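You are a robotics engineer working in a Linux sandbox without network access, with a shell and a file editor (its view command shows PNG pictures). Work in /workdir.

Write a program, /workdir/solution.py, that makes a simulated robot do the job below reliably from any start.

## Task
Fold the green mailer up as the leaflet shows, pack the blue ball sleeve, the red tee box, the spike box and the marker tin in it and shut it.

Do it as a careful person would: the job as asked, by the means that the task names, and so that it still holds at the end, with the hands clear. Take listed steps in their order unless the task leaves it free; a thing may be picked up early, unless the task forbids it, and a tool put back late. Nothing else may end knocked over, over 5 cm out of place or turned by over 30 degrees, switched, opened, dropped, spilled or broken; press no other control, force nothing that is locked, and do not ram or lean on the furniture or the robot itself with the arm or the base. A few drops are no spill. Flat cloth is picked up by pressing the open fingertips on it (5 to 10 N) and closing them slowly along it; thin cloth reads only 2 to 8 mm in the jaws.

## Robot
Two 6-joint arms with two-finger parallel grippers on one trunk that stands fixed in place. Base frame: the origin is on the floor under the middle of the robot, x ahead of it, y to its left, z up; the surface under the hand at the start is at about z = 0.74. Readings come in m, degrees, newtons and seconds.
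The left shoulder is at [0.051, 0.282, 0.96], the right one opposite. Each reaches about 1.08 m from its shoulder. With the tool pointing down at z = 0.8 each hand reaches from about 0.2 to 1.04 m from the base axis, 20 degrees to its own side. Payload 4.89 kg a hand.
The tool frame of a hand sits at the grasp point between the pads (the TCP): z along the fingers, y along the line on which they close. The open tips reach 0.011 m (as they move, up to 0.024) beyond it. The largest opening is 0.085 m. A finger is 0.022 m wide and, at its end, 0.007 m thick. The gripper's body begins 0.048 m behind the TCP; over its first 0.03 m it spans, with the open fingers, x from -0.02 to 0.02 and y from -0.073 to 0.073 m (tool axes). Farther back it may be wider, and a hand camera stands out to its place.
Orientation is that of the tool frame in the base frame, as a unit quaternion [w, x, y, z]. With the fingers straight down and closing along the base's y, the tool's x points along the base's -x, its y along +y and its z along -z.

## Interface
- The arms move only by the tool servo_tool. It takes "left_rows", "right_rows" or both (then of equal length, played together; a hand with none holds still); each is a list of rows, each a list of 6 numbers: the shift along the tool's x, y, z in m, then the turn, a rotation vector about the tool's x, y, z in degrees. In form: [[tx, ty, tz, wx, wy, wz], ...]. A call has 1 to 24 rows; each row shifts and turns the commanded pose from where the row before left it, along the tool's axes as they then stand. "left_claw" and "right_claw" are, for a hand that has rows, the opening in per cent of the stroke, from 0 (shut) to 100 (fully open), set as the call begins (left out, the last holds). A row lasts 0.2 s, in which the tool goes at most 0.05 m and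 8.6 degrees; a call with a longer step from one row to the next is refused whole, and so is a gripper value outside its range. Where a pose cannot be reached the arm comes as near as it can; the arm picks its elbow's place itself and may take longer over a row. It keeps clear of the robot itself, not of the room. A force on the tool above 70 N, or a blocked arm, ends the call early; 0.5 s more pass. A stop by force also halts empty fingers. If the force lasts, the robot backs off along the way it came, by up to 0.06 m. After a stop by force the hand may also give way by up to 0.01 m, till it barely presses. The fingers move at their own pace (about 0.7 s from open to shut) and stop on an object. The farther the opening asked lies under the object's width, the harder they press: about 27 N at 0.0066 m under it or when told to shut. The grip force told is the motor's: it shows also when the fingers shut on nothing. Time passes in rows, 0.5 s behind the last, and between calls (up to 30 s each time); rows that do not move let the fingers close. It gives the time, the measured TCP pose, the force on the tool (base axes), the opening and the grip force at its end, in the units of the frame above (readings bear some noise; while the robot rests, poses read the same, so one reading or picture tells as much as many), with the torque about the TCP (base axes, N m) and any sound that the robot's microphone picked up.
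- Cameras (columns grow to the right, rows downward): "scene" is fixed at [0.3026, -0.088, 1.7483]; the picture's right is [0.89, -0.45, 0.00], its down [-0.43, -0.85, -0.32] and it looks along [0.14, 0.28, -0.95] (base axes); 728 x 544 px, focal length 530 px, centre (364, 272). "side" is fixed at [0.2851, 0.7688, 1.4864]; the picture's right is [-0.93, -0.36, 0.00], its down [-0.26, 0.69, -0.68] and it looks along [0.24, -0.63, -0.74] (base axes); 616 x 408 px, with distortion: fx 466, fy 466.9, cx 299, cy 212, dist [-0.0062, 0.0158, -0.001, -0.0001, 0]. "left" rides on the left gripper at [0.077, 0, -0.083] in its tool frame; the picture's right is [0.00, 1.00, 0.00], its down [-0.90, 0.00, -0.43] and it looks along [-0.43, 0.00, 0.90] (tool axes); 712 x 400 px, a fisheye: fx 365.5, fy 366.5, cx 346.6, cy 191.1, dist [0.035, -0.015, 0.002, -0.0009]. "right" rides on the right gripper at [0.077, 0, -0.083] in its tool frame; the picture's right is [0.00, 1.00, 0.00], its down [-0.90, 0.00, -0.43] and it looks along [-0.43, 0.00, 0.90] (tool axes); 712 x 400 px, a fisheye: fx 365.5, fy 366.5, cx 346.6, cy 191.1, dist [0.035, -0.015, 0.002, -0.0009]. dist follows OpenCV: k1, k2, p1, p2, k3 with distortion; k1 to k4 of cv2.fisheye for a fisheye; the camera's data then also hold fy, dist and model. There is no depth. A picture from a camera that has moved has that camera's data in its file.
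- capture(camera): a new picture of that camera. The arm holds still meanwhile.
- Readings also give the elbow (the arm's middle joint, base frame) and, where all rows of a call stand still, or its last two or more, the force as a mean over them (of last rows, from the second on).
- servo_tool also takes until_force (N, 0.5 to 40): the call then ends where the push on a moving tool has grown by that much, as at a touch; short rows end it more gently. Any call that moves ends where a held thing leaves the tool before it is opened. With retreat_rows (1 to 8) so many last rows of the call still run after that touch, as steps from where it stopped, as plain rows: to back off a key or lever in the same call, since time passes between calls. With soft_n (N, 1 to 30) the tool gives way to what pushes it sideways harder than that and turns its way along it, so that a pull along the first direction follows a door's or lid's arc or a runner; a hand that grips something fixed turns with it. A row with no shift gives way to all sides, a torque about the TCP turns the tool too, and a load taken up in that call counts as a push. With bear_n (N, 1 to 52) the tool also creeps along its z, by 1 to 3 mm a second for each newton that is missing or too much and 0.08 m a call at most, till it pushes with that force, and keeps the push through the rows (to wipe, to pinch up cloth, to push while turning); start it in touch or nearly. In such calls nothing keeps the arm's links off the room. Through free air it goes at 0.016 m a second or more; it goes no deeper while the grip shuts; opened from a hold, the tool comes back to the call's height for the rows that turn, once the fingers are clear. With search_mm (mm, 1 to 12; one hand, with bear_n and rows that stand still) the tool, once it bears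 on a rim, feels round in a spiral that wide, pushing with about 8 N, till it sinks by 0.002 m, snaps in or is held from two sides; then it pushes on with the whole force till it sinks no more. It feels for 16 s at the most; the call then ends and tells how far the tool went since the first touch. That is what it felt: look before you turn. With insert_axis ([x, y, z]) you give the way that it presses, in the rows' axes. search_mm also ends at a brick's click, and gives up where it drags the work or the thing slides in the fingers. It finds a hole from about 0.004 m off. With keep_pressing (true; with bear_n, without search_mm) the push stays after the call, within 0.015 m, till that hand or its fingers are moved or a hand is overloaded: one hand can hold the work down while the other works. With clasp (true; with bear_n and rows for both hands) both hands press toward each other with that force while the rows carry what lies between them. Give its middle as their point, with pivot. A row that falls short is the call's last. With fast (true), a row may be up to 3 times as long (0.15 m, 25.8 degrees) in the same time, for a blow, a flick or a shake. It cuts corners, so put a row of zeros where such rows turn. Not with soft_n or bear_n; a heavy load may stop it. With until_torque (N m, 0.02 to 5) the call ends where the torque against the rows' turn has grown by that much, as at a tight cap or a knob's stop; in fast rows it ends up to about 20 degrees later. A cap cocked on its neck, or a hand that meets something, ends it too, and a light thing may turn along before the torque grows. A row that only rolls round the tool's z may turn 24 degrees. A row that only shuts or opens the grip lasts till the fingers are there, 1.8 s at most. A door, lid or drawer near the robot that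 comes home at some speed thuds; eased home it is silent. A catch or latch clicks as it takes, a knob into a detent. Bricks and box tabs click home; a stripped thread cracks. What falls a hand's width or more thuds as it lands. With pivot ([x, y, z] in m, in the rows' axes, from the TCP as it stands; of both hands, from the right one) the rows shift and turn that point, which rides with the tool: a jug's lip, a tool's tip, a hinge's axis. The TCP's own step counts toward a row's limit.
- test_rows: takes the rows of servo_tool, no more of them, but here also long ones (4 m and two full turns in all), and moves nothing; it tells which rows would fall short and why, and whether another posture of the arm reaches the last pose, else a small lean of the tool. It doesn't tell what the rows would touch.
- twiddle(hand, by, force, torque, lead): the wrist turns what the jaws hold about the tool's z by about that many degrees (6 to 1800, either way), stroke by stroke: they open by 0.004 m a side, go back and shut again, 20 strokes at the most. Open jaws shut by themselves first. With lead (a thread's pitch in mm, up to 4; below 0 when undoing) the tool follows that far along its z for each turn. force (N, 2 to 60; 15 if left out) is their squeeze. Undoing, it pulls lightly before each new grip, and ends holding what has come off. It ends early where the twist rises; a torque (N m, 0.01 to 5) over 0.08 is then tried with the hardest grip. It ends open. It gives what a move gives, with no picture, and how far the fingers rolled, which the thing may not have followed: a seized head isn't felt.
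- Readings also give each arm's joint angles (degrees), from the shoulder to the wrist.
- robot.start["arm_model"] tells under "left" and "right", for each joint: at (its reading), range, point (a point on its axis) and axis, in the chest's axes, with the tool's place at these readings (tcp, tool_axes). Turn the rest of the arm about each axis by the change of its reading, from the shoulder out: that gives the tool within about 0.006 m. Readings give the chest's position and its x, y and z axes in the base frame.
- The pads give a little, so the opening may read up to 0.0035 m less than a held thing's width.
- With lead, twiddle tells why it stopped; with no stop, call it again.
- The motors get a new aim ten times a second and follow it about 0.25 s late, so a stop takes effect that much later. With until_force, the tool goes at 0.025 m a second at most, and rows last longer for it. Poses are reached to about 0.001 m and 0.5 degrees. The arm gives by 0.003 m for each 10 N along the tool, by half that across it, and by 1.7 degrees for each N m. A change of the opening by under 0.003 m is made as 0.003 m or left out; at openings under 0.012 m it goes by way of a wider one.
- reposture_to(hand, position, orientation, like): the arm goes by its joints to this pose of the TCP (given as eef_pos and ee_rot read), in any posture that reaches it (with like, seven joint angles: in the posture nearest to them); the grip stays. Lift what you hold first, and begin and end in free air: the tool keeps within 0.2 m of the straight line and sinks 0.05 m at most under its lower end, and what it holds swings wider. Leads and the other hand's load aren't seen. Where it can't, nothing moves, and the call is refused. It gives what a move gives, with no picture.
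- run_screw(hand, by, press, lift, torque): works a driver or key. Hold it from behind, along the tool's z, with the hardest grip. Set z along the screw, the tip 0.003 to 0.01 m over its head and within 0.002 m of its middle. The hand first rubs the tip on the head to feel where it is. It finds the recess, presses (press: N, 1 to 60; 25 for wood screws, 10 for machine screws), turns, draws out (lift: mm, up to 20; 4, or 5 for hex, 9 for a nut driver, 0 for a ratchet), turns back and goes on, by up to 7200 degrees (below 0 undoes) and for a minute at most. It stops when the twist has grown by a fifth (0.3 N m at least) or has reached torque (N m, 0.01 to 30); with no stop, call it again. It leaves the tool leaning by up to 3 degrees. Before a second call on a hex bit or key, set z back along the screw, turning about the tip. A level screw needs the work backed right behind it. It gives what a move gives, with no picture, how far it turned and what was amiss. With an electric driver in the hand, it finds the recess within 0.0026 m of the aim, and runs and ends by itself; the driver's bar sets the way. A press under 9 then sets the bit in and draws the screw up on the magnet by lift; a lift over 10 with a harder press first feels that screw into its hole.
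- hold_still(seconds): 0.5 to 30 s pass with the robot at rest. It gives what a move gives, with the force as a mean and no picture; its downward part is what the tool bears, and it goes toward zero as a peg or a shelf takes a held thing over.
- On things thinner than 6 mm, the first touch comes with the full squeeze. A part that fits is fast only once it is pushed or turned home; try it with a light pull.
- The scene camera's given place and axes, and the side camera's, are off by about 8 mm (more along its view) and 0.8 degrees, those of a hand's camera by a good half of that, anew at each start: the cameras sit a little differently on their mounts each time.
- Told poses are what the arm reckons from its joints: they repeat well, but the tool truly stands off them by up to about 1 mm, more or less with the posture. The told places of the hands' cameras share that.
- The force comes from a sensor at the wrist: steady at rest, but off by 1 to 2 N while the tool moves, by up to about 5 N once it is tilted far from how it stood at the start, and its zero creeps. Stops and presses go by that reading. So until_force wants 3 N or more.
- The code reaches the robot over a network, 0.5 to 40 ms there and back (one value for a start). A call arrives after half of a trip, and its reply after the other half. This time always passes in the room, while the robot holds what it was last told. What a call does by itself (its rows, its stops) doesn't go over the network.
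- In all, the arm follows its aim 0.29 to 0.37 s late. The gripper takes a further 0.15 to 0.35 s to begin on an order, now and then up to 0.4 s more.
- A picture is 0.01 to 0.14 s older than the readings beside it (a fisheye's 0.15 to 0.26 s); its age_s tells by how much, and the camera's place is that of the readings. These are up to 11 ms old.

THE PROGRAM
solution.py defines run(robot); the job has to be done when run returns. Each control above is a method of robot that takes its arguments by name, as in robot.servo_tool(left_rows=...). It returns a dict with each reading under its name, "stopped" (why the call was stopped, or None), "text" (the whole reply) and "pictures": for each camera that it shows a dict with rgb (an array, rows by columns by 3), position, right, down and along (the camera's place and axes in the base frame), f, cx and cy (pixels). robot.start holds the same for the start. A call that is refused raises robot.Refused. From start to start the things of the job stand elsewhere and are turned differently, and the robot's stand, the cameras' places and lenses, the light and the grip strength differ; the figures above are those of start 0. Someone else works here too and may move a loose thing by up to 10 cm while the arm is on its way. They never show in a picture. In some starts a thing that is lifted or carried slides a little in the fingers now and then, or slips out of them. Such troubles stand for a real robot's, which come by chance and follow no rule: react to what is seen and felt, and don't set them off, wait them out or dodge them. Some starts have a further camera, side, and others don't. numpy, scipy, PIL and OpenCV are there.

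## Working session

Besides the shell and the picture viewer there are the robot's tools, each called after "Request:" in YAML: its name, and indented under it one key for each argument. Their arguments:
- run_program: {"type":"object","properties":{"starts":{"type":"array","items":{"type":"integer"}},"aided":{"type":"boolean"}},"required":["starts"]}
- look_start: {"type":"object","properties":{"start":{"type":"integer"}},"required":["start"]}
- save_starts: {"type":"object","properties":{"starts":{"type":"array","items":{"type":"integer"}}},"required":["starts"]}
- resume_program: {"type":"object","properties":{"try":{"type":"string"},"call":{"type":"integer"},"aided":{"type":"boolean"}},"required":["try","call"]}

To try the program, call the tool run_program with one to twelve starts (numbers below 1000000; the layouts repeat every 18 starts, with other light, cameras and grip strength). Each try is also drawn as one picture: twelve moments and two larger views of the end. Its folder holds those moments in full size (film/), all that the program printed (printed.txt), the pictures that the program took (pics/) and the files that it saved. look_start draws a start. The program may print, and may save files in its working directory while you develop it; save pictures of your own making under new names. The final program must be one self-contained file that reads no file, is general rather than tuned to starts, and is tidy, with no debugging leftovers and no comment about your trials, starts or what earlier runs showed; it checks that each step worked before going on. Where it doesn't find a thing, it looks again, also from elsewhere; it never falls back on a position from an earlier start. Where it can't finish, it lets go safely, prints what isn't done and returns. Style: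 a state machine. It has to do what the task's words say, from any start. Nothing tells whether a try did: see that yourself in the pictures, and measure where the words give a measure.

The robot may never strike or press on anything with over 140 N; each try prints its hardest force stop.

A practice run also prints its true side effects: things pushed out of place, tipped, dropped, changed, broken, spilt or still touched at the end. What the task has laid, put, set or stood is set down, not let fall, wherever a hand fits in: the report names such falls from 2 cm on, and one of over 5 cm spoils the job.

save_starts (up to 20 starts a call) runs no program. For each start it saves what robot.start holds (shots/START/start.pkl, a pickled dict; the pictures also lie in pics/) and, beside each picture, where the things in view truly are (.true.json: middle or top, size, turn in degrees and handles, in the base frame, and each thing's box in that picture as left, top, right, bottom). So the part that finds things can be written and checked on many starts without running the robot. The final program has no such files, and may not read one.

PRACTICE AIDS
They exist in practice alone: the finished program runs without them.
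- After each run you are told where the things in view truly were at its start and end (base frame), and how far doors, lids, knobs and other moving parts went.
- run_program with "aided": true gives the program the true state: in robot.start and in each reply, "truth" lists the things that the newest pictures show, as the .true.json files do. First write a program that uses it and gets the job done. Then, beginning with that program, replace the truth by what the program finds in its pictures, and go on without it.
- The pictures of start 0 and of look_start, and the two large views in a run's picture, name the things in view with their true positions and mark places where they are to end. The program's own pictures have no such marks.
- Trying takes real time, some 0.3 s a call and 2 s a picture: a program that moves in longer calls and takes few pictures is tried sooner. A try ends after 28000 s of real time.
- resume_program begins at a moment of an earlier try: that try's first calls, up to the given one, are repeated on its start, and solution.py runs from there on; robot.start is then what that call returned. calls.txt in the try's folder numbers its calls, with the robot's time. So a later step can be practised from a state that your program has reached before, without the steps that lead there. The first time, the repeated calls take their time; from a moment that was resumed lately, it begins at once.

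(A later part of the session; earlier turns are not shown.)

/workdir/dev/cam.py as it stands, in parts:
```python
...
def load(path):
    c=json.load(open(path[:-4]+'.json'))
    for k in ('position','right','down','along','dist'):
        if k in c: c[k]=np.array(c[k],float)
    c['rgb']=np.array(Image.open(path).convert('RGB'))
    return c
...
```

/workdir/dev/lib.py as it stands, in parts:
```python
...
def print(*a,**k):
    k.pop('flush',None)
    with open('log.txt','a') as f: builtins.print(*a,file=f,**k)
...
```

Request:
run_program:
  starts: [1,4,22,9,15,16,10,3]
  aided: true

```text
start 1: the program ran to its end; ended at 10 s after 220 calls; force stops 0; side effects: none; picture: runs/047_start1/film.png
truly, at the start (base frame, m): green mailer middle [0.414, 0.267, 0.741], turned -76.0 degrees; blue ball sleeve middle [0.357, -0.177, 0.772], turned 96.0 degrees; green mailer inside top [0.418, 0.268, 0.743], turned -76.0 degrees; red tee box middle [0.434, -0.168, 0.76], turned 96.0 degrees; spike box middle [0.516, -0.205, 0.762], turned 96.0 degrees; marker tin middle [0.506, -0.114, 0.759], turned 96.0 degrees; green mailer tuck flap middle [0.669, 0.331, 0.741], turned to -0.0 degrees (shut 90.0, open 0.0); green mailer lid middle [0.587, 0.31, 0.741], turned to -0.0 degrees (shut 90.0, open 0.0); green mailer right lid wing middle [0.615, 0.199, 0.741], turned to 0.0 degrees (shut 90.0, open 0.0); mailer leaflet middle [0.864, 0.252, 0.873], turned -87.0 degrees; green mailer left lid wing middle [0.559, 0.421, 0.741], turned to 0.0 degrees (shut 90.0, open 0.0); green mailer back wall middle [0.501, 0.289, 0.741], turned to -0.0 degrees (shut 90.0, open 0.0); green mailer right back ear middle [0.53, 0.17, 0.741], turned to 0.0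 degrees (shut 90.0, open 0.0); green mailer left back ear middle [0.47, 0.407, 0.741], turned to 0.0 degrees (shut 90.0, open 0.0); prize goods board middle [0.434, -0.168, 0.744], turned 96.0 degrees; green mailer right outer wall middle [0.447, 0.136, 0.741], turned to -0.0 degrees (shut 90.0, open 0.0)
truly, at the end (base frame, m): green mailer middle [0.414, 0.267, 0.741], turned -76.0 degrees; blue ball sleeve middle [0.357, -0.177, 0.772], turned 96.0 degrees; green mailer inside top [0.418, 0.268, 0.743], turned -76.0 degrees; red tee box middle [0.434, -0.168, 0.76], turned 96.0 degrees; spike box middle [0.516, -0.205, 0.762], turned 96.0 degrees; marker tin middle [0.506, -0.114, 0.759], turned 96.0 degrees; green mailer tuck flap middle [0.669, 0.331, 0.741], turned to -0.0 degrees (shut 90.0, open 0.0); green mailer lid middle [0.587, 0.31, 0.741], turned to -0.0 degrees (shut 90.0, open 0.0); green mailer right lid wing middle [0.615, 0.199, 0.741], turned to 0.0 degrees (shut 90.0, open 0.0); mailer leaflet middle [0.864, 0.252, 0.873], turned -87.0 degrees; green mailer left lid wing middle [0.559, 0.421, 0.741], turned to 0.0 degrees (shut 90.0, open 0.0); green mailer back wall middle [0.501, 0.289, 0.741], turned to -0.0 degrees (shut 90.0, open 0.0); green mailer right back ear middle [0.53, 0.17, 0.741], turned to 0.0 degrees (shut 90.0, open 0.0); green mailer left back ear middle [0.47, 0.407, 0.741], turned to 0.0 degrees (shut 90.0, open 0.0); prize goods board middle [0.434, -0.168, 0.744], turned 96.0 degrees; green mailer right outer wall middle [0.447, 0.136, 0.741], turned to -0.0 degrees (shut 90.0, open 0.0)
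truly, parts that move: green mailer tuck flap turns from 90 (shut) to 0 (open) degrees: -0 at the start, -0 to -0 on the way, -0 at the end; green mailer lid turns from 90 (shut) to 0 (open) degrees: -0 at the start, -0 to -0 on the way, -0 at the end; green mailer right lid wing turns from 90 (shut) to 0 (open) degrees: 0 at the start, 0 to 0 on the way, 0 at the end; green mailer left lid wing turns from 90 (shut) to 0 (open) degrees: 0 at the start, 0 to 0 on the way, 0 at the end; green mailer back wall turns from 90 (shut) to 0 (open) degrees: -0 at the start, -0 to -0 on the way, -0 at the end; green mailer right back ear turns from 90 (shut) to 0 (open) degrees: 0 at the start, 0 to 0 on the way, 0 at the end; green mailer left back ear turns from 90 (shut) to 0 (open) degrees: 0 at the start, 0 to 0 on the way, 0 at the end; green mailer right outer wall turns from 90 (shut) to 0 (open) degrees: -0 at the start, -0 to -0 on the way, -0 at the end

start 4: the program ran to its end; ended at 59 s after 33 calls; force stops 0; side effects: none; picture: runs/047_start4/film.png
truly, at the start (base frame, m): green mailer middle [0.429, 0.252, 0.741], turned -90.0 degrees; blue ball sleeve middle [0.549, -0.045, 0.772], turned -19.0 degrees; green mailer inside top [0.433, 0.252, 0.743], turned -90.0 degrees; red tee box middle [0.524, -0.119, 0.76], turned -19.0 degrees; spike box middle [0.457, -0.178, 0.762], turned -19.0 degrees; marker tin middle [0.543, -0.207, 0.759], turned -19.0 degrees; prize goods board middle [0.524, -0.119, 0.744], turned -19.0 degrees; green mailer back wall middle [0.519, 0.252, 0.741], turned to -0.0 degrees (shut 90.0, open 0.0); green mailer right back ear middle [0.518, 0.13, 0.741], turned to 0.0 degrees (shut 90.0, open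 0.0); green mailer lid middle [0.608, 0.253, 0.741], turned to -0.0 degrees (shut 90.0, open 0.0); green mailer right lid wing middle [0.608, 0.138, 0.741], turned to 0.0 degrees (shut 90.0, open 0.0); green mailer right outer wall middle [0.43, 0.118, 0.741], turned to -0.0 degrees (shut 90.0, open 0.0); green mailer right wall top middle [0.43, 0.081, 0.741], turned to 0.0 degrees (shut 90.0, open 0.0); green mailer left back ear middle [0.517, 0.375, 0.741], turned to 0.0 degrees (shut 90.0, open 0.0); green mailer tuck flap middle [0.692, 0.253, 0.741], turned to -0.0 degrees (shut 90.0, open 0.0); green mailer right inner wall middle [0.43, 0.044, 0.741], turned to 0.0 degrees (shut 90.0, open 0.0)
truly, at the end (base frame, m): green mailer middle [0.431, 0.253, 0.742], turned -90.0 degrees; blue ball sleeve middle [0.549, -0.045, 0.772], turned -19.0 degrees; green mailer inside top [0.435, 0.253, 0.744], turned -90.0 degrees; red tee box middle [0.524, -0.119, 0.76], turned -19.0 degrees; spike box middle [0.457, -0.178, 0.762], turned -19.0 degrees; marker tin middle [0.543, -0.207, 0.759], turned -19.0 degrees; green mailer left outer wall middle [0.43, 0.388, 0.742], turned to 0.0 degrees (shut 90.0, open 0.0); green mailer back wall middle [0.521, 0.254, 0.742], turned to 0.5 degrees (shut 90.0, open 0.0); green mailer front wall middle [0.341, 0.252, 0.743], turned to 0.0 degrees (shut 90.0, open 0.0); green mailer left back ear middle [0.519, 0.376, 0.742], turned to 0.1 degrees (shut 90.0, open 0.0); green mailer right front ear middle [0.343, 0.13, 0.743], turned to 0.0 degrees (shut 90.0, open 0.0); green mailer left wall top middle [0.43, 0.424, 0.742], turned to -0.0 degrees (shut 90.0, open 0.0); green mailer left front ear middle [0.341, 0.375,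 0.743], turned to 0.0 degrees (shut 90.0, open 0.0); green mailer left inner wall middle [0.429, 0.461, 0.742], turned to -0.0 degrees (shut 90.0, open 0.0); green mailer right outer wall middle [0.432, 0.119, 0.742], turned to 0.0 degrees (shut 90.0, open 0.0); green mailer lid middle [0.609, 0.254, 0.742], turned to 0.1 degrees (shut 90.0, open 0.0)
truly, parts that move: green mailer back wall turns from 90 (shut) to 0 (open) degrees: -0 at the start, -0 to 9.7 on the way, 0.5 at the end; green mailer right back ear turns from 90 (shut) to 0 (open) degrees: 0 at the start, 0 to 0.1 on the way, 0.1 at the end; green mailer lid turns from 90 (shut) to 0 (open) degrees: -0 at the start, -0 to 0.2 on the way, 0.1 at the end; green mailer right lid wing turns from 90 (shut) to 0 (open) degrees: 0 at the start, 0 to 0.1 on the way, 0.1 at the end; green mailer right outer wall turns from 90 (shut) to 0 (open) degrees: -0 at the start, -0 to -0 on the way, 0 at the end; green mailer right wall top turns from 90 (shut) to 0 (open) degrees: 0 at the start, 0 to 0 on the way, 0 at the end; green mailer left back ear turns from 90 (shut) to 0 (open) degrees: 0 at the start, 0 to 0.1 on the way, 0.1 at the end; green mailer tuck flap turns from 90 (shut) to 0 (open) degrees: -0 at the start, -0 to -0 on the way, -0 at the end

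start 22: the program ran to its end; ended at 63 s after 37 calls; force stops 0; side effects: none; picture: runs/047_start22/film.png
truly, at the start (base frame, m): green mailer middle [0.429, 0.252, 0.741], turned -90.0 degrees; blue ball sleeve middle [0.549, -0.045, 0.772], turned -19.0 degrees; green mailer inside top [0.433, 0.252, 0.743], turned -90.0 degrees; red tee box middle [0.524, -0.119, 0.76], turned -19.0 degrees; spike box middle [0.457, -0.178, 0.762], turned -19.0 degrees; marker tin middle [0.543, -0.207, 0.759], turned -19.0 degrees; prize goods board middle [0.524, -0.119, 0.744], turned -19.0 degrees; green mailer lid middle [0.608, 0.253, 0.741], turned to -0.0 degrees (shut 90.0, open 0.0); green mailer tuck flap middle [0.692, 0.253, 0.741], turned to -0.0 degrees (shut 90.0, open 0.0); green mailer left lid wing middle [0.607, 0.367, 0.741], turned to 0.0 degrees (shut 90.0, open 0.0); mailer leaflet middle [0.863, 0.317, 0.873], turned -69.0 degrees; green mailer back wall middle [0.519, 0.252, 0.741], turned to -0.0 degrees (shut 90.0, open 0.0); green mailer right lid wing middle [0.608, 0.138, 0.741], turned to 0.0 degrees (shut 90.0, open 0.0); green mailer left back ear middle [0.517, 0.375, 0.741], turned to 0.0 degrees (shut 90.0, open 0.0); green mailer right back ear middle [0.518, 0.13, 0.741], turned to 0.0 degrees (shut 90.0, open 0.0); green mailer left outer wall middle [0.429, 0.387, 0.741], turned to -0.0 degrees (shut 90.0, open 0.0)
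truly, at the end (base frame, m): green mailer middle [0.432, 0.254, 0.741], turned -90.0 degrees; blue ball sleeve middle [0.549, -0.045, 0.772], turned -19.0 degrees; green mailer inside top [0.436, 0.254, 0.743], turned -90.0 degrees; red tee box middle [0.524, -0.119, 0.76], turned -19.0 degrees; spike box middle [0.457, -0.178, 0.762], turned -19.0 degrees; marker tin middle [0.543, -0.207, 0.759], turned -19.0 degrees; green mailer left outer wall middle [0.431, 0.388, 0.742], turned to 0.1 degrees (shut 90.0, open 0.0); green mailer back wall middle [0.522, 0.255, 0.741], turned to -0.0 degrees (shut 90.0, open 0.0); green mailer front wall middle [0.342, 0.253, 0.742], turned to 0.0 degrees (shut 90.0, open 0.0); green mailer left back ear middle [0.52, 0.377, 0.742], turned to 0.1 degrees (shut 90.0, open 0.0); green mailer left wall top middle [0.431, 0.425, 0.742], turned to -0.0 degrees (shut 90.0, open 0.0); green mailer right front ear middle [0.344, 0.131, 0.742], turned to 0.0 degrees (shut 90.0, open 0.0); green mailer left front ear middle [0.343, 0.376, 0.742], turned to 0.0 degrees (shut 90.0, open 0.0); green mailer left inner wall middle [0.431, 0.462, 0.742], turned to -0.0 degrees (shut 90.0, open 0.0); green mailer right outer wall middle [0.433, 0.119, 0.742], turned to 0.0 degrees (shut 90.0, open 0.0); green mailer lid middle [0.611, 0.255, 0.742], turned to 0.1 degrees (shut 90.0, open 0.0)
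truly, parts that move: green mailer lid turns from 90 (shut) to 0 (open) degrees: -0 at the start, -0 to 0.2 on the way, 0.1 at the end; green mailer tuck flap turns from 90 (shut) to 0 (open) degrees: -0 at the start, -0 to -0 on the way, -0 at the end; green mailer left lid wing turns from 90 (shut) to 0 (open) degrees: 0 at the start, 0 to 0.1 on the way, 0.1 at the end; green mailer back wall turns from 90 (shut) to 0 (open) degrees: -0 at the start, -0 to 9.6 on the way, -0 at the end; green mailer right lid wing turns from 90 (shut) to 0 (open) degrees: 0 at the start, 0 to 0.1 on the way, 0.1 at the end; green mailer left back ear turns from 90 (shut) to 0 (open) degrees: 0 at the start, 0 to 0.1 on the way, 0.1 at the end; green mailer right back ear turns from 90 (shut) to 0 (open) degrees: 0 at the start, 0 to 0.1 on the way, 0.1 at the end; green mailer left outer wall turns from 90 (shut) to 0 (open) degrees: -0 at the start, -0 to 0.1 on the way, 0.1 at the end

start 9: the program ran to its end; ended at 47 s after 27 calls; force stops 0; side effects: none; picture: runs/047_start9/film.png
truly, at the start (base frame, m): green mailer middle [0.772, 0.101, 0.741], turned -166.0 degrees; blue ball sleeve middle [0.442, -0.01, 0.772], turned 36.0 degrees; green mailer inside top [0.773, 0.097, 0.743], turned -166.0 degrees; red tee box middle [0.488, -0.073, 0.76], turned 36.0 degrees; spike box middle [0.498, -0.161, 0.762], turned 36.0 degrees; marker tin middle [0.571, -0.107, 0.759], turned 36.0 degrees; green mailer right front ear middle [0.631, 0.156, 0.741], turned to -0.0 degrees (shut 90.0, open 0.0); green mailer right inner wall middle [0.571, 0.049, 0.741], turned to 0.0 degrees (shut 90.0, open 0.0); green mailer right wall top middle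 [0.606, 0.058, 0.741], turned to 0.0 degrees (shut 90.0, open 0.0); green mailer right outer wall middle [0.641, 0.067, 0.741], turned to -0.0 degrees (shut 90.0, open 0.0); green mailer front wall middle [0.749, 0.188, 0.741], turned to 0.0 degrees (shut 90.0, open 0.0); green mailer right back ear middle [0.675, -0.016, 0.741], turned to 0.0 degrees (shut 90.0, open 0.0); prize goods board middle [0.488, -0.073, 0.744], turned 36.0 degrees; green mailer back wall middle [0.794, 0.013, 0.741], turned to -0.0 degrees (shut 90.0, open 0.0); green mailer right lid wing middle [0.706, -0.101, 0.741], turned to 0.0 degrees (shut 90.0, open 0.0); green mailer left front ear middle [0.868, 0.217, 0.741], turned to -0.0 degrees (shut 90.0, open 0.0)
truly, at the end (base frame, m): green mailer middle [0.771, 0.098, 0.742], turned -166.0 degrees; blue ball sleeve middle [0.442, -0.01, 0.772], turned 36.0 degrees; green mailer inside top [0.772, 0.094, 0.743], turned -166.0 degrees; red tee box middle [0.488, -0.073, 0.76], turned 36.0 degrees; spike box middle [0.498, -0.161, 0.762], turned 36.0 degrees; marker tin middle [0.571, -0.107, 0.759], turned 36.0 degrees; green mailer right front ear middle [0.63, 0.154, 0.742], turned to -0.1 degrees (shut 90.0, open 0.0); green mailer back wall middle [0.793, 0.011, 0.742], turned to 0.2 degrees (shut 90.0, open 0.0); green mailer front wall middle [0.749, 0.185, 0.742], turned to -0.5 degrees (shut 90.0, open 0.0); green mailer left outer wall middle [0.901, 0.131, 0.742], turned to -0.0 degrees (shut 90.0, open 0.0); green mailer right outer wall middle [0.64, 0.065, 0.742], turned to 0.0 degrees (shut 90.0, open 0.0); green mailer left back ear middle [0.911, 0.042, 0.742], turned to 0.1 degrees (shut 90.0, open 0.0); green mailer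 left front ear middle [0.868, 0.214, 0.742], turned to -0.0 degrees (shut 90.0, open 0.0); green mailer right back ear middle [0.674, -0.018, 0.742], turned to 0.1 degrees (shut 90.0, open 0.0); green mailer right wall top middle [0.605, 0.056, 0.742], turned to -0.0 degrees (shut 90.0, open 0.0); green mailer left wall top middle [0.937, 0.14, 0.742], turned to -0.0 degrees (shut 90.0, open 0.0)
truly, parts that move: green mailer right front ear turns from 90 (shut) to 0 (open) degrees: -0 at the start, -0.1 to -0 on the way, -0.1 at the end; green mailer right inner wall turns from 90 (shut) to 0 (open) degrees: 0 at the start, 0 to 0 on the way, -0 at the end; green mailer right wall top turns from 90 (shut) to 0 (open) degrees: 0 at the start, 0 to 0 on the way, -0 at the end; green mailer right outer wall turns from 90 (shut) to 0 (open) degrees: -0 at the start, -0 to 0.2 on the way, 0 at the end; green mailer front wall turns from 90 (shut) to 0 (open) degrees: 0 at the start, -0.5 to 4.2 on the way, -0.5 at the end; green mailer right back ear turns from 90 (shut) to 0 (open) degrees: 0 at the start, 0 to 0.1 on the way, 0.1 at the end; green mailer back wall turns from 90 (shut) to 0 (open) degrees: -0 at the start, -0 to 9.8 on the way, 0.2 at the end; green mailer right lid wing turns from 90 (shut) to 0 (open) degrees: 0 at the start, 0 to 0.1 on the way, 0.1 at the end

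start 15: the program ran to its end; ended at 64 s after 36 calls; force stops 0; side effects: none; picture: runs/047_start15/film.png
truly, at the start (base frame, m): green mailer middle [0.433, 0.178, 0.741], turned -137.0 degrees; blue ball sleeve middle [0.485, -0.169, 0.772], turned -98.0 degrees; green mailer inside top [0.435, 0.175, 0.743], turned -137.0 degrees; red tee box middle [0.408, -0.158, 0.76], turned -98.0 degrees; spike box middle [0.338, -0.102, 0.762], turned -98.0 degrees; marker tin middle [0.325, -0.192, 0.759], turned -98.0 degrees; prize goods board middle [0.408, -0.158, 0.744], turned -98.0 degrees; green mailer left back ear middle [0.583, 0.197, 0.741], turned to 0.0 degrees (shut 90.0, open 0.0); green mailer back wall middle [0.494, 0.112, 0.741], turned to -0.0 degrees (shut 90.0, open 0.0); green mailer left outer wall middle [0.531, 0.27, 0.741], turned to -0.0 degrees (shut 90.0, open 0.0); green mailer left wall top middle [0.558, 0.295, 0.741], turned to 0.0 degrees (shut 90.0, open 0.0); green mailer left lid wing middle [0.638, 0.126, 0.741], turned to 0.0 degrees (shut 90.0, open 0.0); green mailer lid middle [0.555, 0.048, 0.741], turned to -0.0 degrees (shut 90.0, open 0.0); green mailer left inner wall middle [0.584, 0.32, 0.741], turned to 0.0 degrees (shut 90.0, open 0.0); green mailer left front ear middle [0.461, 0.326, 0.741], turned to -0.0 degrees (shut 90.0, open 0.0); green mailer front wall middle [0.371, 0.243, 0.741], turned to 0.0 degrees (shut 90.0, open 0.0)
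truly, at the end (base frame, m): green mailer middle [0.434, 0.175, 0.744], turned -137.0 degrees; blue ball sleeve middle [0.485, -0.169, 0.772], turned -98.0 degrees; green mailer inside top [0.437, 0.172, 0.746], turned -137.0 degrees; red tee box middle [0.408, -0.158, 0.76], turned -98.0 degrees; spike box middle [0.338, -0.102, 0.762], turned -98.0 degrees; marker tin middle [0.325, -0.192, 0.759], turned -98.0 degrees; green mailer left outer wall middle [0.533, 0.266, 0.745], turned to 0.0 degrees (shut 90.0, open 0.0); green mailer front wall middle [0.373, 0.241, 0.749], turned to 0.0 degrees (shut 90.0, open 0.0); green mailer back wall middle [0.495, 0.109, 0.742], turned to 2.9 degrees (shut 90.0, open 0.0); green mailer left back ear middle [0.584, 0.193, 0.742], turned to 0.1 degrees (shut 90.0, open 0.0); green mailer right front ear middle [0.284, 0.156, 0.749], turned to 0.0 degrees (shut 90.0, open 0.0); green mailer left wall top middle [0.56, 0.291, 0.745], turned to -0.0 degrees (shut 90.0, open 0.0); green mailer left front ear middle [0.464, 0.323, 0.749], turned to 0.0 degrees (shut 90.0, open 0.0); green mailer left inner wall middle [0.586, 0.316, 0.745], turned to -0.0 degrees (shut 90.0, open 0.0); green mailer right outer wall middle [0.335, 0.083, 0.745], turned to 0.1 degrees (shut 90.0, open 0.0); green mailer lid middle [0.555, 0.044, 0.742], turned to 0.2 degrees (shut 90.0, open 0.0)
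truly, parts that move: green mailer left back ear turns from 90 (shut) to 0 (open) degrees: 0 at the start, 0 to 0.1 on the way, 0.1 at the end; green mailer back wall turns from 90 (shut) to 0 (open) degrees: -0 at the start, -0 to 9.6 on the way, 2.9 at the end; green mailer left outer wall turns from 90 (shut) to 0 (open) degrees: -0 at the start, -0 to 0.1 on the way, 0 at the end; green mailer left wall top turns from 90 (shut) to 0 (open) degrees: 0 at the start, 0 to 0 on the way, -0 at the end; green mailer left lid wing turns from 90 (shut) to 0 (open) degrees: 0 at the start, 0 to 0.1 on the way, 0.1 at the end; green mailer lid turns from 90 (shut) to 0 (open) degrees: -0 at the start, -0 to 0.2 on the way, 0.2 at the end; green mailer left inner wall turns from 90 (shut) to 0 (open) degrees: 0 at the start, 0 to 0 on the way, -0 at the end; green mailer left front ear turns from 90 (shut) to 0 (open) degrees: -0 at the start, -0.1 to -0 on the way, 0 at the end

start 16: the program ran to its end; ended at 9 s after 6 calls; force stops 0; side effects: prize box back is still touched; picture: runs/047_start16/film.png
truly, at the start (base frame, m): green mailer middle [0.356, 0.177, 0.741], turned -124.0 degrees; blue ball sleeve middle [0.525, -0.217, 0.772], turned -90.0 degrees; green mailer inside top [0.36, 0.174, 0.743], turned -124.0 degrees; red tee box middle [0.447, -0.218, 0.76], turned -90.0 degrees; spike box middle [0.37, -0.173, 0.762], turned -90.0 degrees; marker tin middle [0.371, -0.264, 0.759], turned -90.0 degrees; green mailer left lid wing middle [0.568, 0.171, 0.741], turned to 0.0 degrees (shut 90.0, open 0.0); mailer leaflet middle [0.822, 0.18, 0.873], turned -97.0 degrees; green mailer tuck flap middle [0.574, 0.029, 0.741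], turned to -0.0 degrees (shut 90.0, open 0.0); green mailer lid middle [0.504, 0.076, 0.741], turned to -0.0 degrees (shut 90.0, open 0.0); green mailer left back ear middle [0.498, 0.228, 0.741], turned to 0.0 degrees (shut 90.0, open 0.0); green mailer back wall middle [0.431, 0.126, 0.741], turned to -0.0 degrees (shut 90.0, open 0.0); green mailer right lid wing middle [0.44, -0.018, 0.741], turned to 0.0 degrees (shut 90.0, open 0.0); green mailer left outer wall middle [0.432, 0.288, 0.741], turned to -0.0 degrees (shut 90.0, open 0.0); green mailer left wall top middle [0.452, 0.318, 0.741], turned to 0.0 degrees (shut 90.0, open 0.0); green mailer left inner wall middle [0.473, 0.348, 0.741], turned to 0.0 degrees (shut 90.0, open 0.0)
truly, at the end (base frame, m): green mailer middle [0.356, 0.177, 0.742], turned -124.0 degrees; blue ball sleeve middle [0.525, -0.217, 0.772], turned -90.0 degrees; green mailer inside top [0.36, 0.174, 0.743], turned -124.0 degrees; red tee box middle [0.447, -0.218, 0.76], turned -90.0 degrees; spike box middle [0.37, -0.173, 0.762], turned -90.0 degrees; marker tin middle [0.371, -0.264, 0.759], turned -90.0 degrees; green mailer back wall middle [0.431, 0.126, 0.741], turned to -0.0 degrees (shut 90.0, open 0.0); green mailer lid middle [0.504, 0.076, 0.741], turned to 0.0 degrees (shut 90.0, open 0.0); green mailer front wall middle [0.282, 0.227, 0.742], turned to -0.0 degrees (shut 90.0, open 0.0); green mailer right back ear middle [0.361, 0.025, 0.742], turned to 0.0 degrees (shut 90.0, open 0.0); green mailer left back ear middle [0.498, 0.228, 0.742], turned to 0.0 degrees (shut 90.0, open 0.0); green mailer right lid wing middle [0.44, -0.018, 0.742], turned to 0.0 degrees (shut 90.0, open 0.0); green mailer left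 front ear middle [0.352, 0.328, 0.742], turned to -0.0 degrees (shut 90.0, open 0.0); green mailer left lid wing middle [0.568, 0.171, 0.742], turned to 0.0 degrees (shut 90.0, open 0.0); green mailer right front ear middle [0.214, 0.125, 0.742], turned to -0.0 degrees (shut 90.0, open 0.0); green mailer tuck flap middle [0.574, 0.029, 0.742], turned to -0.0 degrees (shut 90.0, open 0.0)
truly, parts that move: green mailer left lid wing turns from 90 (shut) to 0 (open) degrees: 0 at the start, 0 to 0 on the way, 0 at the end; green mailer tuck flap turns from 90 (shut) to 0 (open) degrees: -0 at the start, -0 to -0 on the way, -0 at the end; green mailer lid turns from 90 (shut) to 0 (open) degrees: -0 at the start, -0 to -0 on the way, 0 at the end; green mailer left back ear turns from 90 (shut) to 0 (open) degrees: 0 at the start, 0 to 0 on the way, 0 at the end; green mailer back wall turns from 90 (shut) to 0 (open) degrees: -0 at the start, -0 to -0 on the way, -0 at the end; green mailer right lid wing turns from 90 (shut) to 0 (open) degrees: 0 at the start, 0 to 0 on the way, 0 at the end; green mailer left outer wall turns from 90 (shut) to 0 (open) degrees: -0 at the start, -0 to -0 on the way, -0 at the end; green mailer left wall top turns from 90 (shut) to 0 (open) degrees: 0 at the start, 0 to 0 on the way, 0 at the end

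start 10: the program ran to its end; ended at 4 s after 1 calls; force stops 0; side effects: none; picture: runs/047_start10/film.png
truly, at the start (base frame, m): green mailer middle [0.714, 0.184, 0.741], turned -117.0 degrees; blue ball sleeve middle [0.801, -0.135, 0.772], turned -75.0 degrees; green mailer inside top [0.717, 0.182, 0.743], turned -117.0 degrees; red tee box middle [0.726, -0.155, 0.76], turned -75.0 degrees; spike box middle [0.64, -0.131, 0.762], turned -75.0 degrees; marker tin middle [0.663, -0.219, 0.759], turned -75.0 degrees; green mailer left front ear middle [0.69, 0.334, 0.741], turned to -0.0 degrees (shut 90.0, open 0.0); green mailer left outer wall middle [0.774, 0.304, 0.741], turned to -0.0 degrees (shut 90.0, open 0.0); green mailer front wall middle [0.634, 0.225, 0.741], turned to 0.0 degrees (shut 90.0, open 0.0); green mailer left wall top middle [0.791, 0.337, 0.741], turned to 0.0 degrees (shut 90.0, open 0.0); green mailer left inner wall middle [0.807, 0.369, 0.741], turned to 0.0 degrees (shut 90.0, open 0.0); green mailer left back ear middle [0.848, 0.253, 0.741], turned to 0.0 degrees (shut 90.0, open 0.0); green mailer back wall middle [0.794, 0.143, 0.741], turned to -0.0 degrees (shut 90.0, open 0.0); green mailer right front ear middle [0.579, 0.115, 0.741], turned to -0.0 degrees (shut 90.0, open 0.0); green mailer right outer wall middle [0.653, 0.064, 0.741], turned to -0.0 degrees (shut 90.0, open 0.0); green mailer left lid wing middle [0.924, 0.205, 0.741], turned to 0.0 degrees (shut 90.0, open 0.0)
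truly, at the end (base frame, m): green mailer middle [0.714, 0.184, 0.741], turned -117.0 degrees; blue ball sleeve middle [0.801, -0.135, 0.772], turned -75.0 degrees; green mailer inside top [0.717, 0.182, 0.743], turned -117.0 degrees; red tee box middle [0.726, -0.155, 0.76], turned -75.0 degrees; spike box middle [0.64, -0.131, 0.762], turned -75.0 degrees; marker tin middle [0.663, -0.219, 0.759], turned -75.0 degrees; green mailer back wall middle [0.794, 0.143, 0.741], turned to -0.0 degrees (shut 90.0, open 0.0); green mailer front wall middle [0.634, 0.225, 0.741], turned to 0.0 degrees (shut 90.0, open 0.0); green mailer right front ear middle [0.579, 0.115, 0.741], turned to -0.0 degrees (shut 90.0, open 0.0); green mailer lid middle [0.873, 0.103, 0.741], turned to -0.0 degrees (shut 90.0, open 0.0); green mailer left back ear middle [0.848, 0.253, 0.741], turned to 0.0 degrees (shut 90.0, open 0.0); green mailer left lid wing middle [0.924, 0.205, 0.741], turned to 0.0 degrees (shut 90.0, open 0.0); green mailer right back ear middle [0.737, 0.035, 0.741], turned to 0.0 degrees (shut 90.0, open 0.0); green mailer left outer wall middle [0.774, 0.304, 0.741], turned to -0.0 degrees (shut 90.0, open 0.0); green mailer right lid wing middle [0.821, 0.002, 0.741], turned to 0.0 degrees (shut 90.0, open 0.0); green mailer left front ear middle [0.69, 0.334, 0.741], turned to -0.0 degrees (shut 90.0, open 0.0)
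truly, parts that move: green mailer left front ear turns from 90 (shut) to 0 (open) degrees: -0 at the start, -0 to -0 on the way, -0 at the end; green mailer left outer wall turns from 90 (shut) to 0 (open) degrees: -0 at the start, -0 to -0 on the way, -0 at the end; green mailer front wall turns from 90 (shut) to 0 (open) degrees: 0 at the start, 0 to 0 on the way, 0 at the end; green mailer left wall top turns from 90 (shut) to 0 (open) degrees: 0 at the start, 0 to 0 on the way, 0 at the end; green mailer left inner wall turns from 90 (shut) to 0 (open) degrees: 0 at the start, 0 to 0 on the way, 0 at the end; green mailer left back ear turns from 90 (shut) to 0 (open) degrees: 0 at the start, 0 to 0 on the way, 0 at the end; green mailer back wall turns from 90 (shut) to 0 (open) degrees: -0 at the start, -0 to -0 on the way, -0 at the end; green mailer right front ear turns from 90 (shut) to 0 (open) degrees: -0 at the start, -0 to -0 on the way, -0 at the end

start 3: the program ran to its end; ended at 16 s after 10 calls; force stops 0; side effects: prize box back is still touched; picture: runs/047_start3/film.png
truly, at the start (base frame, m): green mailer middle [0.351, 0.211, 0.741], turned -108.0 degrees; blue ball sleeve middle [0.539, -0.109, 0.772], turned -82.0 degrees; green mailer inside top [0.355, 0.209, 0.743], turned -108.0 degrees; red tee box middle [0.462, -0.12, 0.76], turned -82.0 degrees; spike box middle [0.38, -0.085, 0.762], turned -82.0 degrees; marker tin middle [0.392, -0.176, 0.759], turned -82.0 degrees; green mailer left lid wing middle [0.556, 0.263, 0.741], turned to 0.0 degrees (shut 90.0, open 0.0); prize goods board middle [0.462, -0.12, 0.744], turned -82.0 degrees; green mailer left back ear middle [0.474, 0.299, 0.741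], turned to 0.0 degrees (shut 90.0, open 0.0); mailer leaflet middle [0.879, 0.145, 0.873], turned -91.0 degrees; green mailer tuck flap middle [0.601, 0.128, 0.741], turned to -0.0 degrees (shut 90.0, open 0.0); green mailer right lid wing middle [0.484, 0.046, 0.741], turned to 0.0 degrees (shut 90.0, open 0.0); green mailer left inner wall middle [0.416, 0.408, 0.741], turned to 0.0 degrees (shut 90.0, open 0.0); green mailer lid middle [0.52, 0.154, 0.741], turned to -0.0 degrees (shut 90.0, open 0.0); green mailer left wall top middle [0.405, 0.373, 0.741], turned to 0.0 degrees (shut 90.0, open 0.0); green mailer left outer wall middle [0.393, 0.338, 0.741], turned to -0.0 degrees (shut 90.0, open 0.0)
truly, at the end (base frame, m): green mailer middle [0.352, 0.21, 0.742], turned -108.0 degrees; blue ball sleeve middle [0.539, -0.109, 0.772], turned -82.0 degrees; green mailer inside top [0.356, 0.209, 0.743], turned -108.0 degrees; red tee box middle [0.462, -0.12, 0.76], turned -82.0 degrees; spike box middle [0.38, -0.085, 0.762], turned -82.0 degrees; marker tin middle [0.392, -0.176, 0.759], turned -82.0 degrees; green mailer back wall middle [0.438, 0.182, 0.741], turned to 0.0 degrees (shut 90.0, open 0.0); green mailer lid middle [0.522, 0.154, 0.742], turned to 0.1 degrees (shut 90.0, open 0.0); green mailer left back ear middle [0.475, 0.299, 0.742], turned to 0.1 degrees (shut 90.0, open 0.0); green mailer left lid wing middle [0.557, 0.263, 0.742], turned to 0.1 degrees (shut 90.0, open 0.0); green mailer right back ear middle [0.398, 0.066, 0.742], turned to 0.0 degrees (shut 90.0, open 0.0); green mailer right lid wing middle [0.486, 0.046, 0.742], turned to 0.1 degrees (shut 90.0, open 0.0); green mailer front wall middle [0.267, 0.238, 0.742],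 turned to 0.4 degrees (shut 90.0, open 0.0); green mailer tuck flap middle [0.602, 0.128, 0.742], turned to -0.0 degrees (shut 90.0, open 0.0); green mailer left outer wall middle [0.394, 0.338, 0.742], turned to 0.0 degrees (shut 90.0, open 0.0); green mailer right outer wall middle [0.31, 0.082, 0.742], turned to 0.0 degrees (shut 90.0, open 0.0)
truly, parts that move: green mailer left lid wing turns from 90 (shut) to 0 (open) degrees: 0 at the start, 0 to 0.1 on the way, 0.1 at the end; green mailer left back ear turns from 90 (shut) to 0 (open) degrees: 0 at the start, 0 to 0.1 on the way, 0.1 at the end; green mailer tuck flap turns from 90 (shut) to 0 (open) degrees: -0 at the start, -0 to -0 on the way, -0 at the end; green mailer right lid wing turns from 90 (shut) to 0 (open) degrees: 0 at the start, 0 to 0.1 on the way, 0.1 at the end; green mailer left inner wall turns from 90 (shut) to 0 (open) degrees: 0 at the start, 0 to 0 on the way, 0 at the end; green mailer lid turns from 90 (shut) to 0 (open) degrees: -0 at the start, -0 to 0.1 on the way, 0.1 at the end; green mailer left wall top turns from 90 (shut) to 0 (open) degrees: 0 at the start, 0 to 0 on the way, 0 at the end; green mailer left outer wall turns from 90 (shut) to 0 (open) degrees: -0 at the start, -0 to -0 on the way, 0 at the end
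```

```bash
cd /workdir/runs; for s in 4 22 9 15 16 10 3; do echo == $s; cut -c1-190 047_start$s/log.txt | grep -v "^#[0-9]* \(go\|cap\|wait\|by\|open\|ease\|back\|free\)" | head -24; done
```

```text
== 4
#3 press t6 L [ 0.6 92.   7.5] F[ 0.8 -0.2  8. ] w0.0 g24 | 0 0 2 y-0 t0
#4 press t7 L [ 0.5 92.   7.2] F[ 0.3 -2.4 16. ] w0.0 g24 | 0 0 2 y-0 t0
#6 edge t9 R [  14.8 -132.9    0.6] F[ 0.5 -6.   3.8] w0.0 g19 | 0 1 2 y-0 t0 (l15)
#7 l12 t11 R [  15.3 -128.6   35.8] F[ 0.6 -5.  -0.6] w0.0 g19 B=10 F=4 | 0 2 11 y-0 t10 (l15)
#8 l30 t12 R [  15.1 -107.3   87.6] F[-0.4  0.1 -0.4] w0.0 g24 B=0 F=-0 | 0 2 2 y-0 t0 (l15)
#9 l52 t14 R [ 15.4 -63.9 138.9] F[ 0.2  0.1 -0.5] w0.0 g23 | 0 2 2 y-0 t0 (l15)
#13 raise t21 R [ 15.6  22.3 149.2] F[ 0.5  1.3 -0.8] w64.0 g0 | 0 2 2 y-0 t0 (l15)
#14 pinch t23 R [ 15.7   6.5 140.2] F[ 0.9  2.1 -0.4] w0.0 g24 | 0 2 2 y-0 t0 (l15)
#16 down1 t27 R [ 15.2 -37.2  99. ] F[0.1 0.4 0.2] w0.0 g23 | 0 2 2 y-0 t0 (l15)
#17 holder off t29 L [-170.1  129.7  229.8] F[ 1.2  0.3 -0.1] w0.0 g23 | -1 2 2 y-0 t1
#18 flat t30 R [ 15.1 -55.8  36. ] F[-0.3  0.2  0.3] w0.0 g23 | -1 2 2 y-0 t1
#26 press t41 L [-9.4 14.4  8.9] F[ 2.1 -0.6 10.8] w0.0 g19 | 0 0 1 y-0 t0
#27 press t42 L [-9.5 14.5  8.8] F[ 2.4 -1.7 17.2] w0.0 g19 | 0 0 1 y-0 t0
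#28 F t46 R [ 40.6 -18.9  23.9] F[-0.4  0.1  0.6] w0.0 g24 | 0 0 1 y-0 t0 (l18)
#31  t58 L [-39.5  15.2 113.3] F[ 1.4  1.7 -0.1] w0.0 g23 R [ 40.4 -88.4 135.4] F[ 0.3  0.5 -1.1] w0.0 g23 | 0 0 2 y-0 t1
== 22
#3 press t6 L [ 0.1 92.   7.3] F[-0.4 -2.4  7.5] w0.0 g26 | 0 0 2 y-0 t0
#4 press t7 L [ 0.1 92.   7. ] F[-0.1 -3.9 14. ] w0.0 g26 | 0 0 2 y-0 t0
#5 press t8 L [ 0.1 92.   7. ] F[-0.1 -4.6 17.6] w0.0 g26 | 0 0 2 y-0 t0
#7 edge t10 R [  14.7 -133.5    0.2] F[-0.3 -5.   0.5] w0.0 g26 | 0 1 1 y-0 t0 (l17)
#8 edge+ t11 R [  14.7 -132.3    0.3] F[-0.1 -6.6  0.5] w0.0 g26 | 0 2 2 y-0 t0 (l16)
#9 edge+ t12 R [  14.8 -132.3    0.3] F[-0.  -6.8  1. ] w0.0 g26 | 0 2 1 y-0 t0 (l16)
#10 edge+ t13 R [  14.7 -131.6    0.2] F[ 0.3 -9.5  1.2] w0.0 g25 | 0 3 1 y-0 t0 (l16)
#11 l12 t14 R [  14.5 -127.8   35.7] F[ 0.2 -8.9  0.5] w0.0 g26 B=10 F=4 | 0 4 11 y-0 t10 (l16)
#12 l30 t16 R [  14.1 -105.1   87.1] F[-0.4 -0.7 -0.1] w0.0 g29 B=0 F=-1 | 0 3 2 y-0 t0 (l16)
#13 l52 t17 R [ 14.3 -61.6 138.6] F[-1.  -0.7  0.1] w0.0 g29 | 0 3 2 y-0 t0 (l16)
#17 raise t24 R [ 14.9   2.1 142.4] F[-0.4 -0.3  0.9] w63.7 g0 | 0 3 2 y-0 t0 (l16)
#18 pinch t26 R [ 14.9 -13.  131.7] F[-0.  -0.4  1.2] w0.0 g26 | 0 3 2 y-0 t0 (l16)
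#20 down1 t30 R [ 14.3 -38.   99.6] F[-0.6  0.2  0.4] w0.0 g26 | 0 3 2 y-0 t0 (l16)
#21 holder off t33 L [-169.2  130.9  229.7] F[-0.5 -0.7  0.4] w0.0 g25 | -2 3 2 y-0 t0
#22 flat t34 R [ 13.9 -56.5  35.6] F[-0.2 -0.6  0.5] w0.0 g26 | -2 3 2 y-0 t0
#30 press t45 L [-9.3 15.3  8.8] F[ 0.8 -2.6 13.6] w0.0 g26 | 0 0 1 y-0 t0
#31 press t46 L [-9.4 15.4  8.7] F[ 1.  -3.3 18.1] w0.0 g25 | 0 0 1 y-0 t0
#32 F t50 R [ 40.  -19.1  24. ] F[-0.4 -0.3  0.8] w0.0 g29 | 0 0 1 y-0 t0 (l19)
#35  t63 L [-39.4  15.5 113.6] F[-0.3 -0.2  0. ] w0.0 g26 R [ 39.4 -89.  136.2] F[-0.2 -0.3  0.1] w0.0 g29 | 0 0 1 y-0 t0
== 9
#3 press t5 R [-0.3 92.1  7.4] F[ 3.7 -0.8  5.5] w0.0 g21 | 0 0 2 y0 t0
#4 press t6 R [-0.3 92.2  7. ] F[ 5.2 -0.6 11.9] w0.0 g20 | 0 0 2 y0 t0
#5 press t7 R [-0.3 92.1  6.9] F[ 6.5 -0.8 16.4] w0.0 g21 | 0 0 2 y0 t0
#7 edge t9 L [ -15.  -134.2    0.6] F[-0.5 -8.7  0.3] w0.0 g28 | 0 1 2 y0 t0 (r16)
#8 l12 t11 L [ -14.8 -129.9   36.7] F[ 0.5 -8.3  0. ] w0.0 g28 B=10 F=4 | -0 2 11 y0 t10 (r16)
#9 l30 t12 L [ -14.5 -108.1   88.3] F[ 0.5 -0.6 -0.5] w0.0 g31 B=0 F=-0 | -1 1 2 y0 t0 (r17)
#10 l52 t14 L [-14.9 -65.6 138.7] F[-0.2 -0.5 -0.4] w0.0 g31 | -1 1 2 y0 t0 (r16)
#14 raise t22 L [-15.   20.6 149.5] F[ 0.5 -0.9 -1.5] w63.6 g0 | -1 1 2 y0 t0 (r16)
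#15 pinch t24 L [-15.7   5.9 140.1] F[ 0.  -1.  -1.3] w0.0 g30 | -1 1 2 y0 t0 (r16)
#17 down1 t29 L [-15.1 -37.1  99. ] F[ 0.7 -1.4  0.7] w0.0 g31 | -1 1 2 y0 t0 (r16)
#18 holder off t31 R [169.7 130.  229.3] F[ 0.4 -0.6  0.3] w0.0 g21 | 2 3 2 y0 t0
#19 flat t32 L [-15.6 -56.8  35.3] F[ 0.5 -0.1  0.4] w0.0 g30 | 2 3 2 y0 t0
#22 slide t38 L [107.5 -82.5  35.3] F[-0.5 -0.4  0.3] w0.0 g31 | 2 3 2 y0 t0
#22 slid t38 | 19 75 2 y-66 t0
   STOP 27 None
#27 ABORT t47 L [  6.1   2.9 119.8] F[ 1.  -0.1  0.1] w0.0 g30 R [  66.4 -107.   126.4] F[-0.3  0.1  0.9] w0.0 g21 | 0 0 2 y0 t0 left hand out of reach, approached as far as the arm can: row
== 15
#3 press t5 R [ 0.1 92.   7.5] F[1.5 0.1 5.2] w0.0 g25 | 0 0 1 y0 t0
#4 press t6 R [ 0.1 92.   7.1] F[ 3.1 -0.6 12.7] w0.0 g26 | 0 0 2 y0 t0
#5 press t7 R [ 0.1 92.   7.1] F[ 3.6 -0.9 15.6] w0.0 g24 | 0 0 2 y0 t0
#7 edge t10 L [ -15.1 -133.3    0.5] F[-0.6 -7.8  0. ] w0.0 g20 | -0 1 2 y0 t0 (r16)
#8 l12 t11 L [ -14.9 -129.4   35.9] F[-0.9 -7.1 -0.6] w0.0 g21 B=10 F=4 | -1 2 11 y0 t10 (r16)
#9 l30 t13 L [ -15.  -107.6   87.5] F[ 0.2 -0.4 -0.5] w0.0 g25 B=2 F=-0 | -1 2 3 y0 t2 (r16)
#10 l52 t14 L [-14.5 -64.8 138.5] F[ 0.5 -0.8 -0.9] w0.0 g26 | -1 2 3 y0 t2 (r15)
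#14 raise t22 L [-15.2  21.5 148.9] F[ 0.7 -0.1 -0.9] w64.4 g0 | -1 2 3 y0 t2 (r16)
#15 pinch t23 L [-15.3   5.9 139.8] F[ 0.3  0.4 -1.3] w0.0 g22 | -1 2 3 y0 t2 (r16)
#17 down1 t28 L [-15.3 -38.   99.3] F[ 0.1 -0.1 -0.3] w0.0 g22 | -1 2 3 y0 t2 (r16)
#18 holder off t30 R [170.5 129.6 229.5] F[-1.1 -0.2 -0.2] w0.0 g25 | 1 3 3 y0 t2
#19 flat t31 L [-14.9 -56.8  35.9] F[ 0.1  0.1 -0.2] w0.0 g22 | 1 3 3 y0 t2
#22 slide t36 L [-31.2 -82.8  35.8] F[ 0.1  0.5 -0.5] w0.0 g22 | 1 3 3 y0 t2
#22 slid t36 | 57 -1 3 y-32 t2
#29 press t47 L [-9.7 14.7  8.8] F[ 2.2 -3.5 13.4] w0.0 g21 | 0 0 1 y0 t0
#30 press t48 L [-9.7 14.7  8.7] F[ 2.3 -3.8 15.6] w0.0 g21 | 0 0 1 y0 t0
#31 F t52 R [ 40.4 -19.9  24.9] F[-0.1 -0.2  0.5] w0.0 g24 | 0 0 1 y0 t0 (l17)
#34  t64 L [-41.1  16.  113. ] F[ 0.8 -1.4 -1.2] w0.0 g25 R [ 39.5 -88.9 136.3] F[-0.3 -0.   0.1] w0.0 g25 | 0 0 4 y0 t3
== 16
#3 press t6 R [-0.2 92.4  7.2] F[ 0.5 -0.2  5. ] w0.0 g35 | 0 0 1 y0 t0
#4 press t7 R [-0.2 92.3  6.7] F[ 2.9 -1.2 13.6] w0.0 g35 | 0 0 2 y0 t0
#5 press t8 R [-0.1 92.4  6.8] F[ 3.2 -1.7 15.1] w0.0 g34 | 0 0 2 y0 t0
   STOP 6 None
#6 ABORT t9 L [ -14.6 -140.9   47.9] F[0.6 0.3 0.1] w0.0 g34 R [-0.2 92.5  6.8] F[ 2.3 -1.2 14.3] w0.0 g35 | 0 0 2 y0 t0 left hand out of reach, approached as far as the arm can: row 1 (row 
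== 10
   STOP 1 None
#1 ABORT t4 L [-4.6 82.2 88.6] F[-0.5 -0.7 -1.1] w0.0 g29 R [  35.3 -133.3   71. ] F[0.  0.4 0.5] w0.0 g20 | 0 0 1 y0 t0 left hand out of reach, approached as far as the arm can: row 17 (row
== 3
#3 press t6 L [-0.2 92.2  7.3] F[ 0.8 -3.   7.9] w0.0 g21 | 0 0 2 y0 t0
#4 press t8 L [-0.1 92.2  7. ] F[ 0.7 -4.8 15.6] w0.0 g21 | 0 0 2 y0 t0
#6 edge t10 R [  15.4 -133.5    0.7] F[-0.5 -4.4  1.1] w0.0 g19 | 1 1 2 y0 t0 (l15)
#7 l12 t11 R [  14.9 -126.8   36.7] F[-0.5 -0.2  0.9] w0.0 g17 | 1 1 2 y0 t0 (l15)
#8 l30 t13 R [  15.  -108.6   88.3] F[-0.6  0.8  0.3] w0.0 g17 | 1 1 2 y0 t0 (l15)
#9 l52 t14 R [ 15.4 -64.7 139.4] F[-0.9  0.4  0.8] w0.0 g17 | 1 1 2 y0 t0 (l15)
   STOP 10 None
#10 ABORT t16 L [-0.4 93.7  7. ] F[ 0.8 -1.1 14.9] w0.0 g21 R [  15.2 -114.   137.4] F[-0.8  0.8  0.7] w0.0 g17 | 1 1 2 y0 t0 right hand out of reach, approached as far as the arm can: row 3
```

```bash
cd /workdir/dev; for s in 9 16 10 3; do grep -h ABORT ../runs/047_start$s/log.txt | sed 's/.*approached as far as the arm can//' | cut -c1-160; done; python3 - <<'E'
import pickle,re,collections
D=pickle.load(open('/workdir/runs/047_start1/armarm.pkl','rb'))
for P,t in D[:3]: print(t[:900]); print()
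c=collections.Counter()
for P,t in D:
    for m in re.findall(r'row \d+: ([^;]*);',t): c[re.sub(r'[\d.]+','#',m)]+=1
print(c)
E
```

```text
: row 13 (row 13: joint 3 at its end (1 is at the shoulder); short by 0.01 m and 5.0 degrees)
: row 1 (row 1: the arm would meet the robot's body; short by 0.015 m and 0.0 degrees)
: row 17 (row 17: the arm would meet the other arm; short by 0.025 m and 1.0 degrees)
: row 3 (row 3: the arm would meet the other arm; short by 0.031 m and 0.0 degrees)
every row is in reach

every row is in reach

left hand would fall short: row 18, 19, 20 (row 18: the arm would meet the other arm; short by 0.006 m and 0.0 degrees; another posture of the arm reaches the last pose)
right hand would fall short: row 19, 20 (row 19: the arm would meet the other arm; short by 0.007 m and 0.0 degrees; another posture of the arm reaches the last pose)

Counter({'the arm would meet the other arm': 110, 'joint # at its end (# is at the shoulder)': 2, "the arm would meet the robot's body": 1})
```

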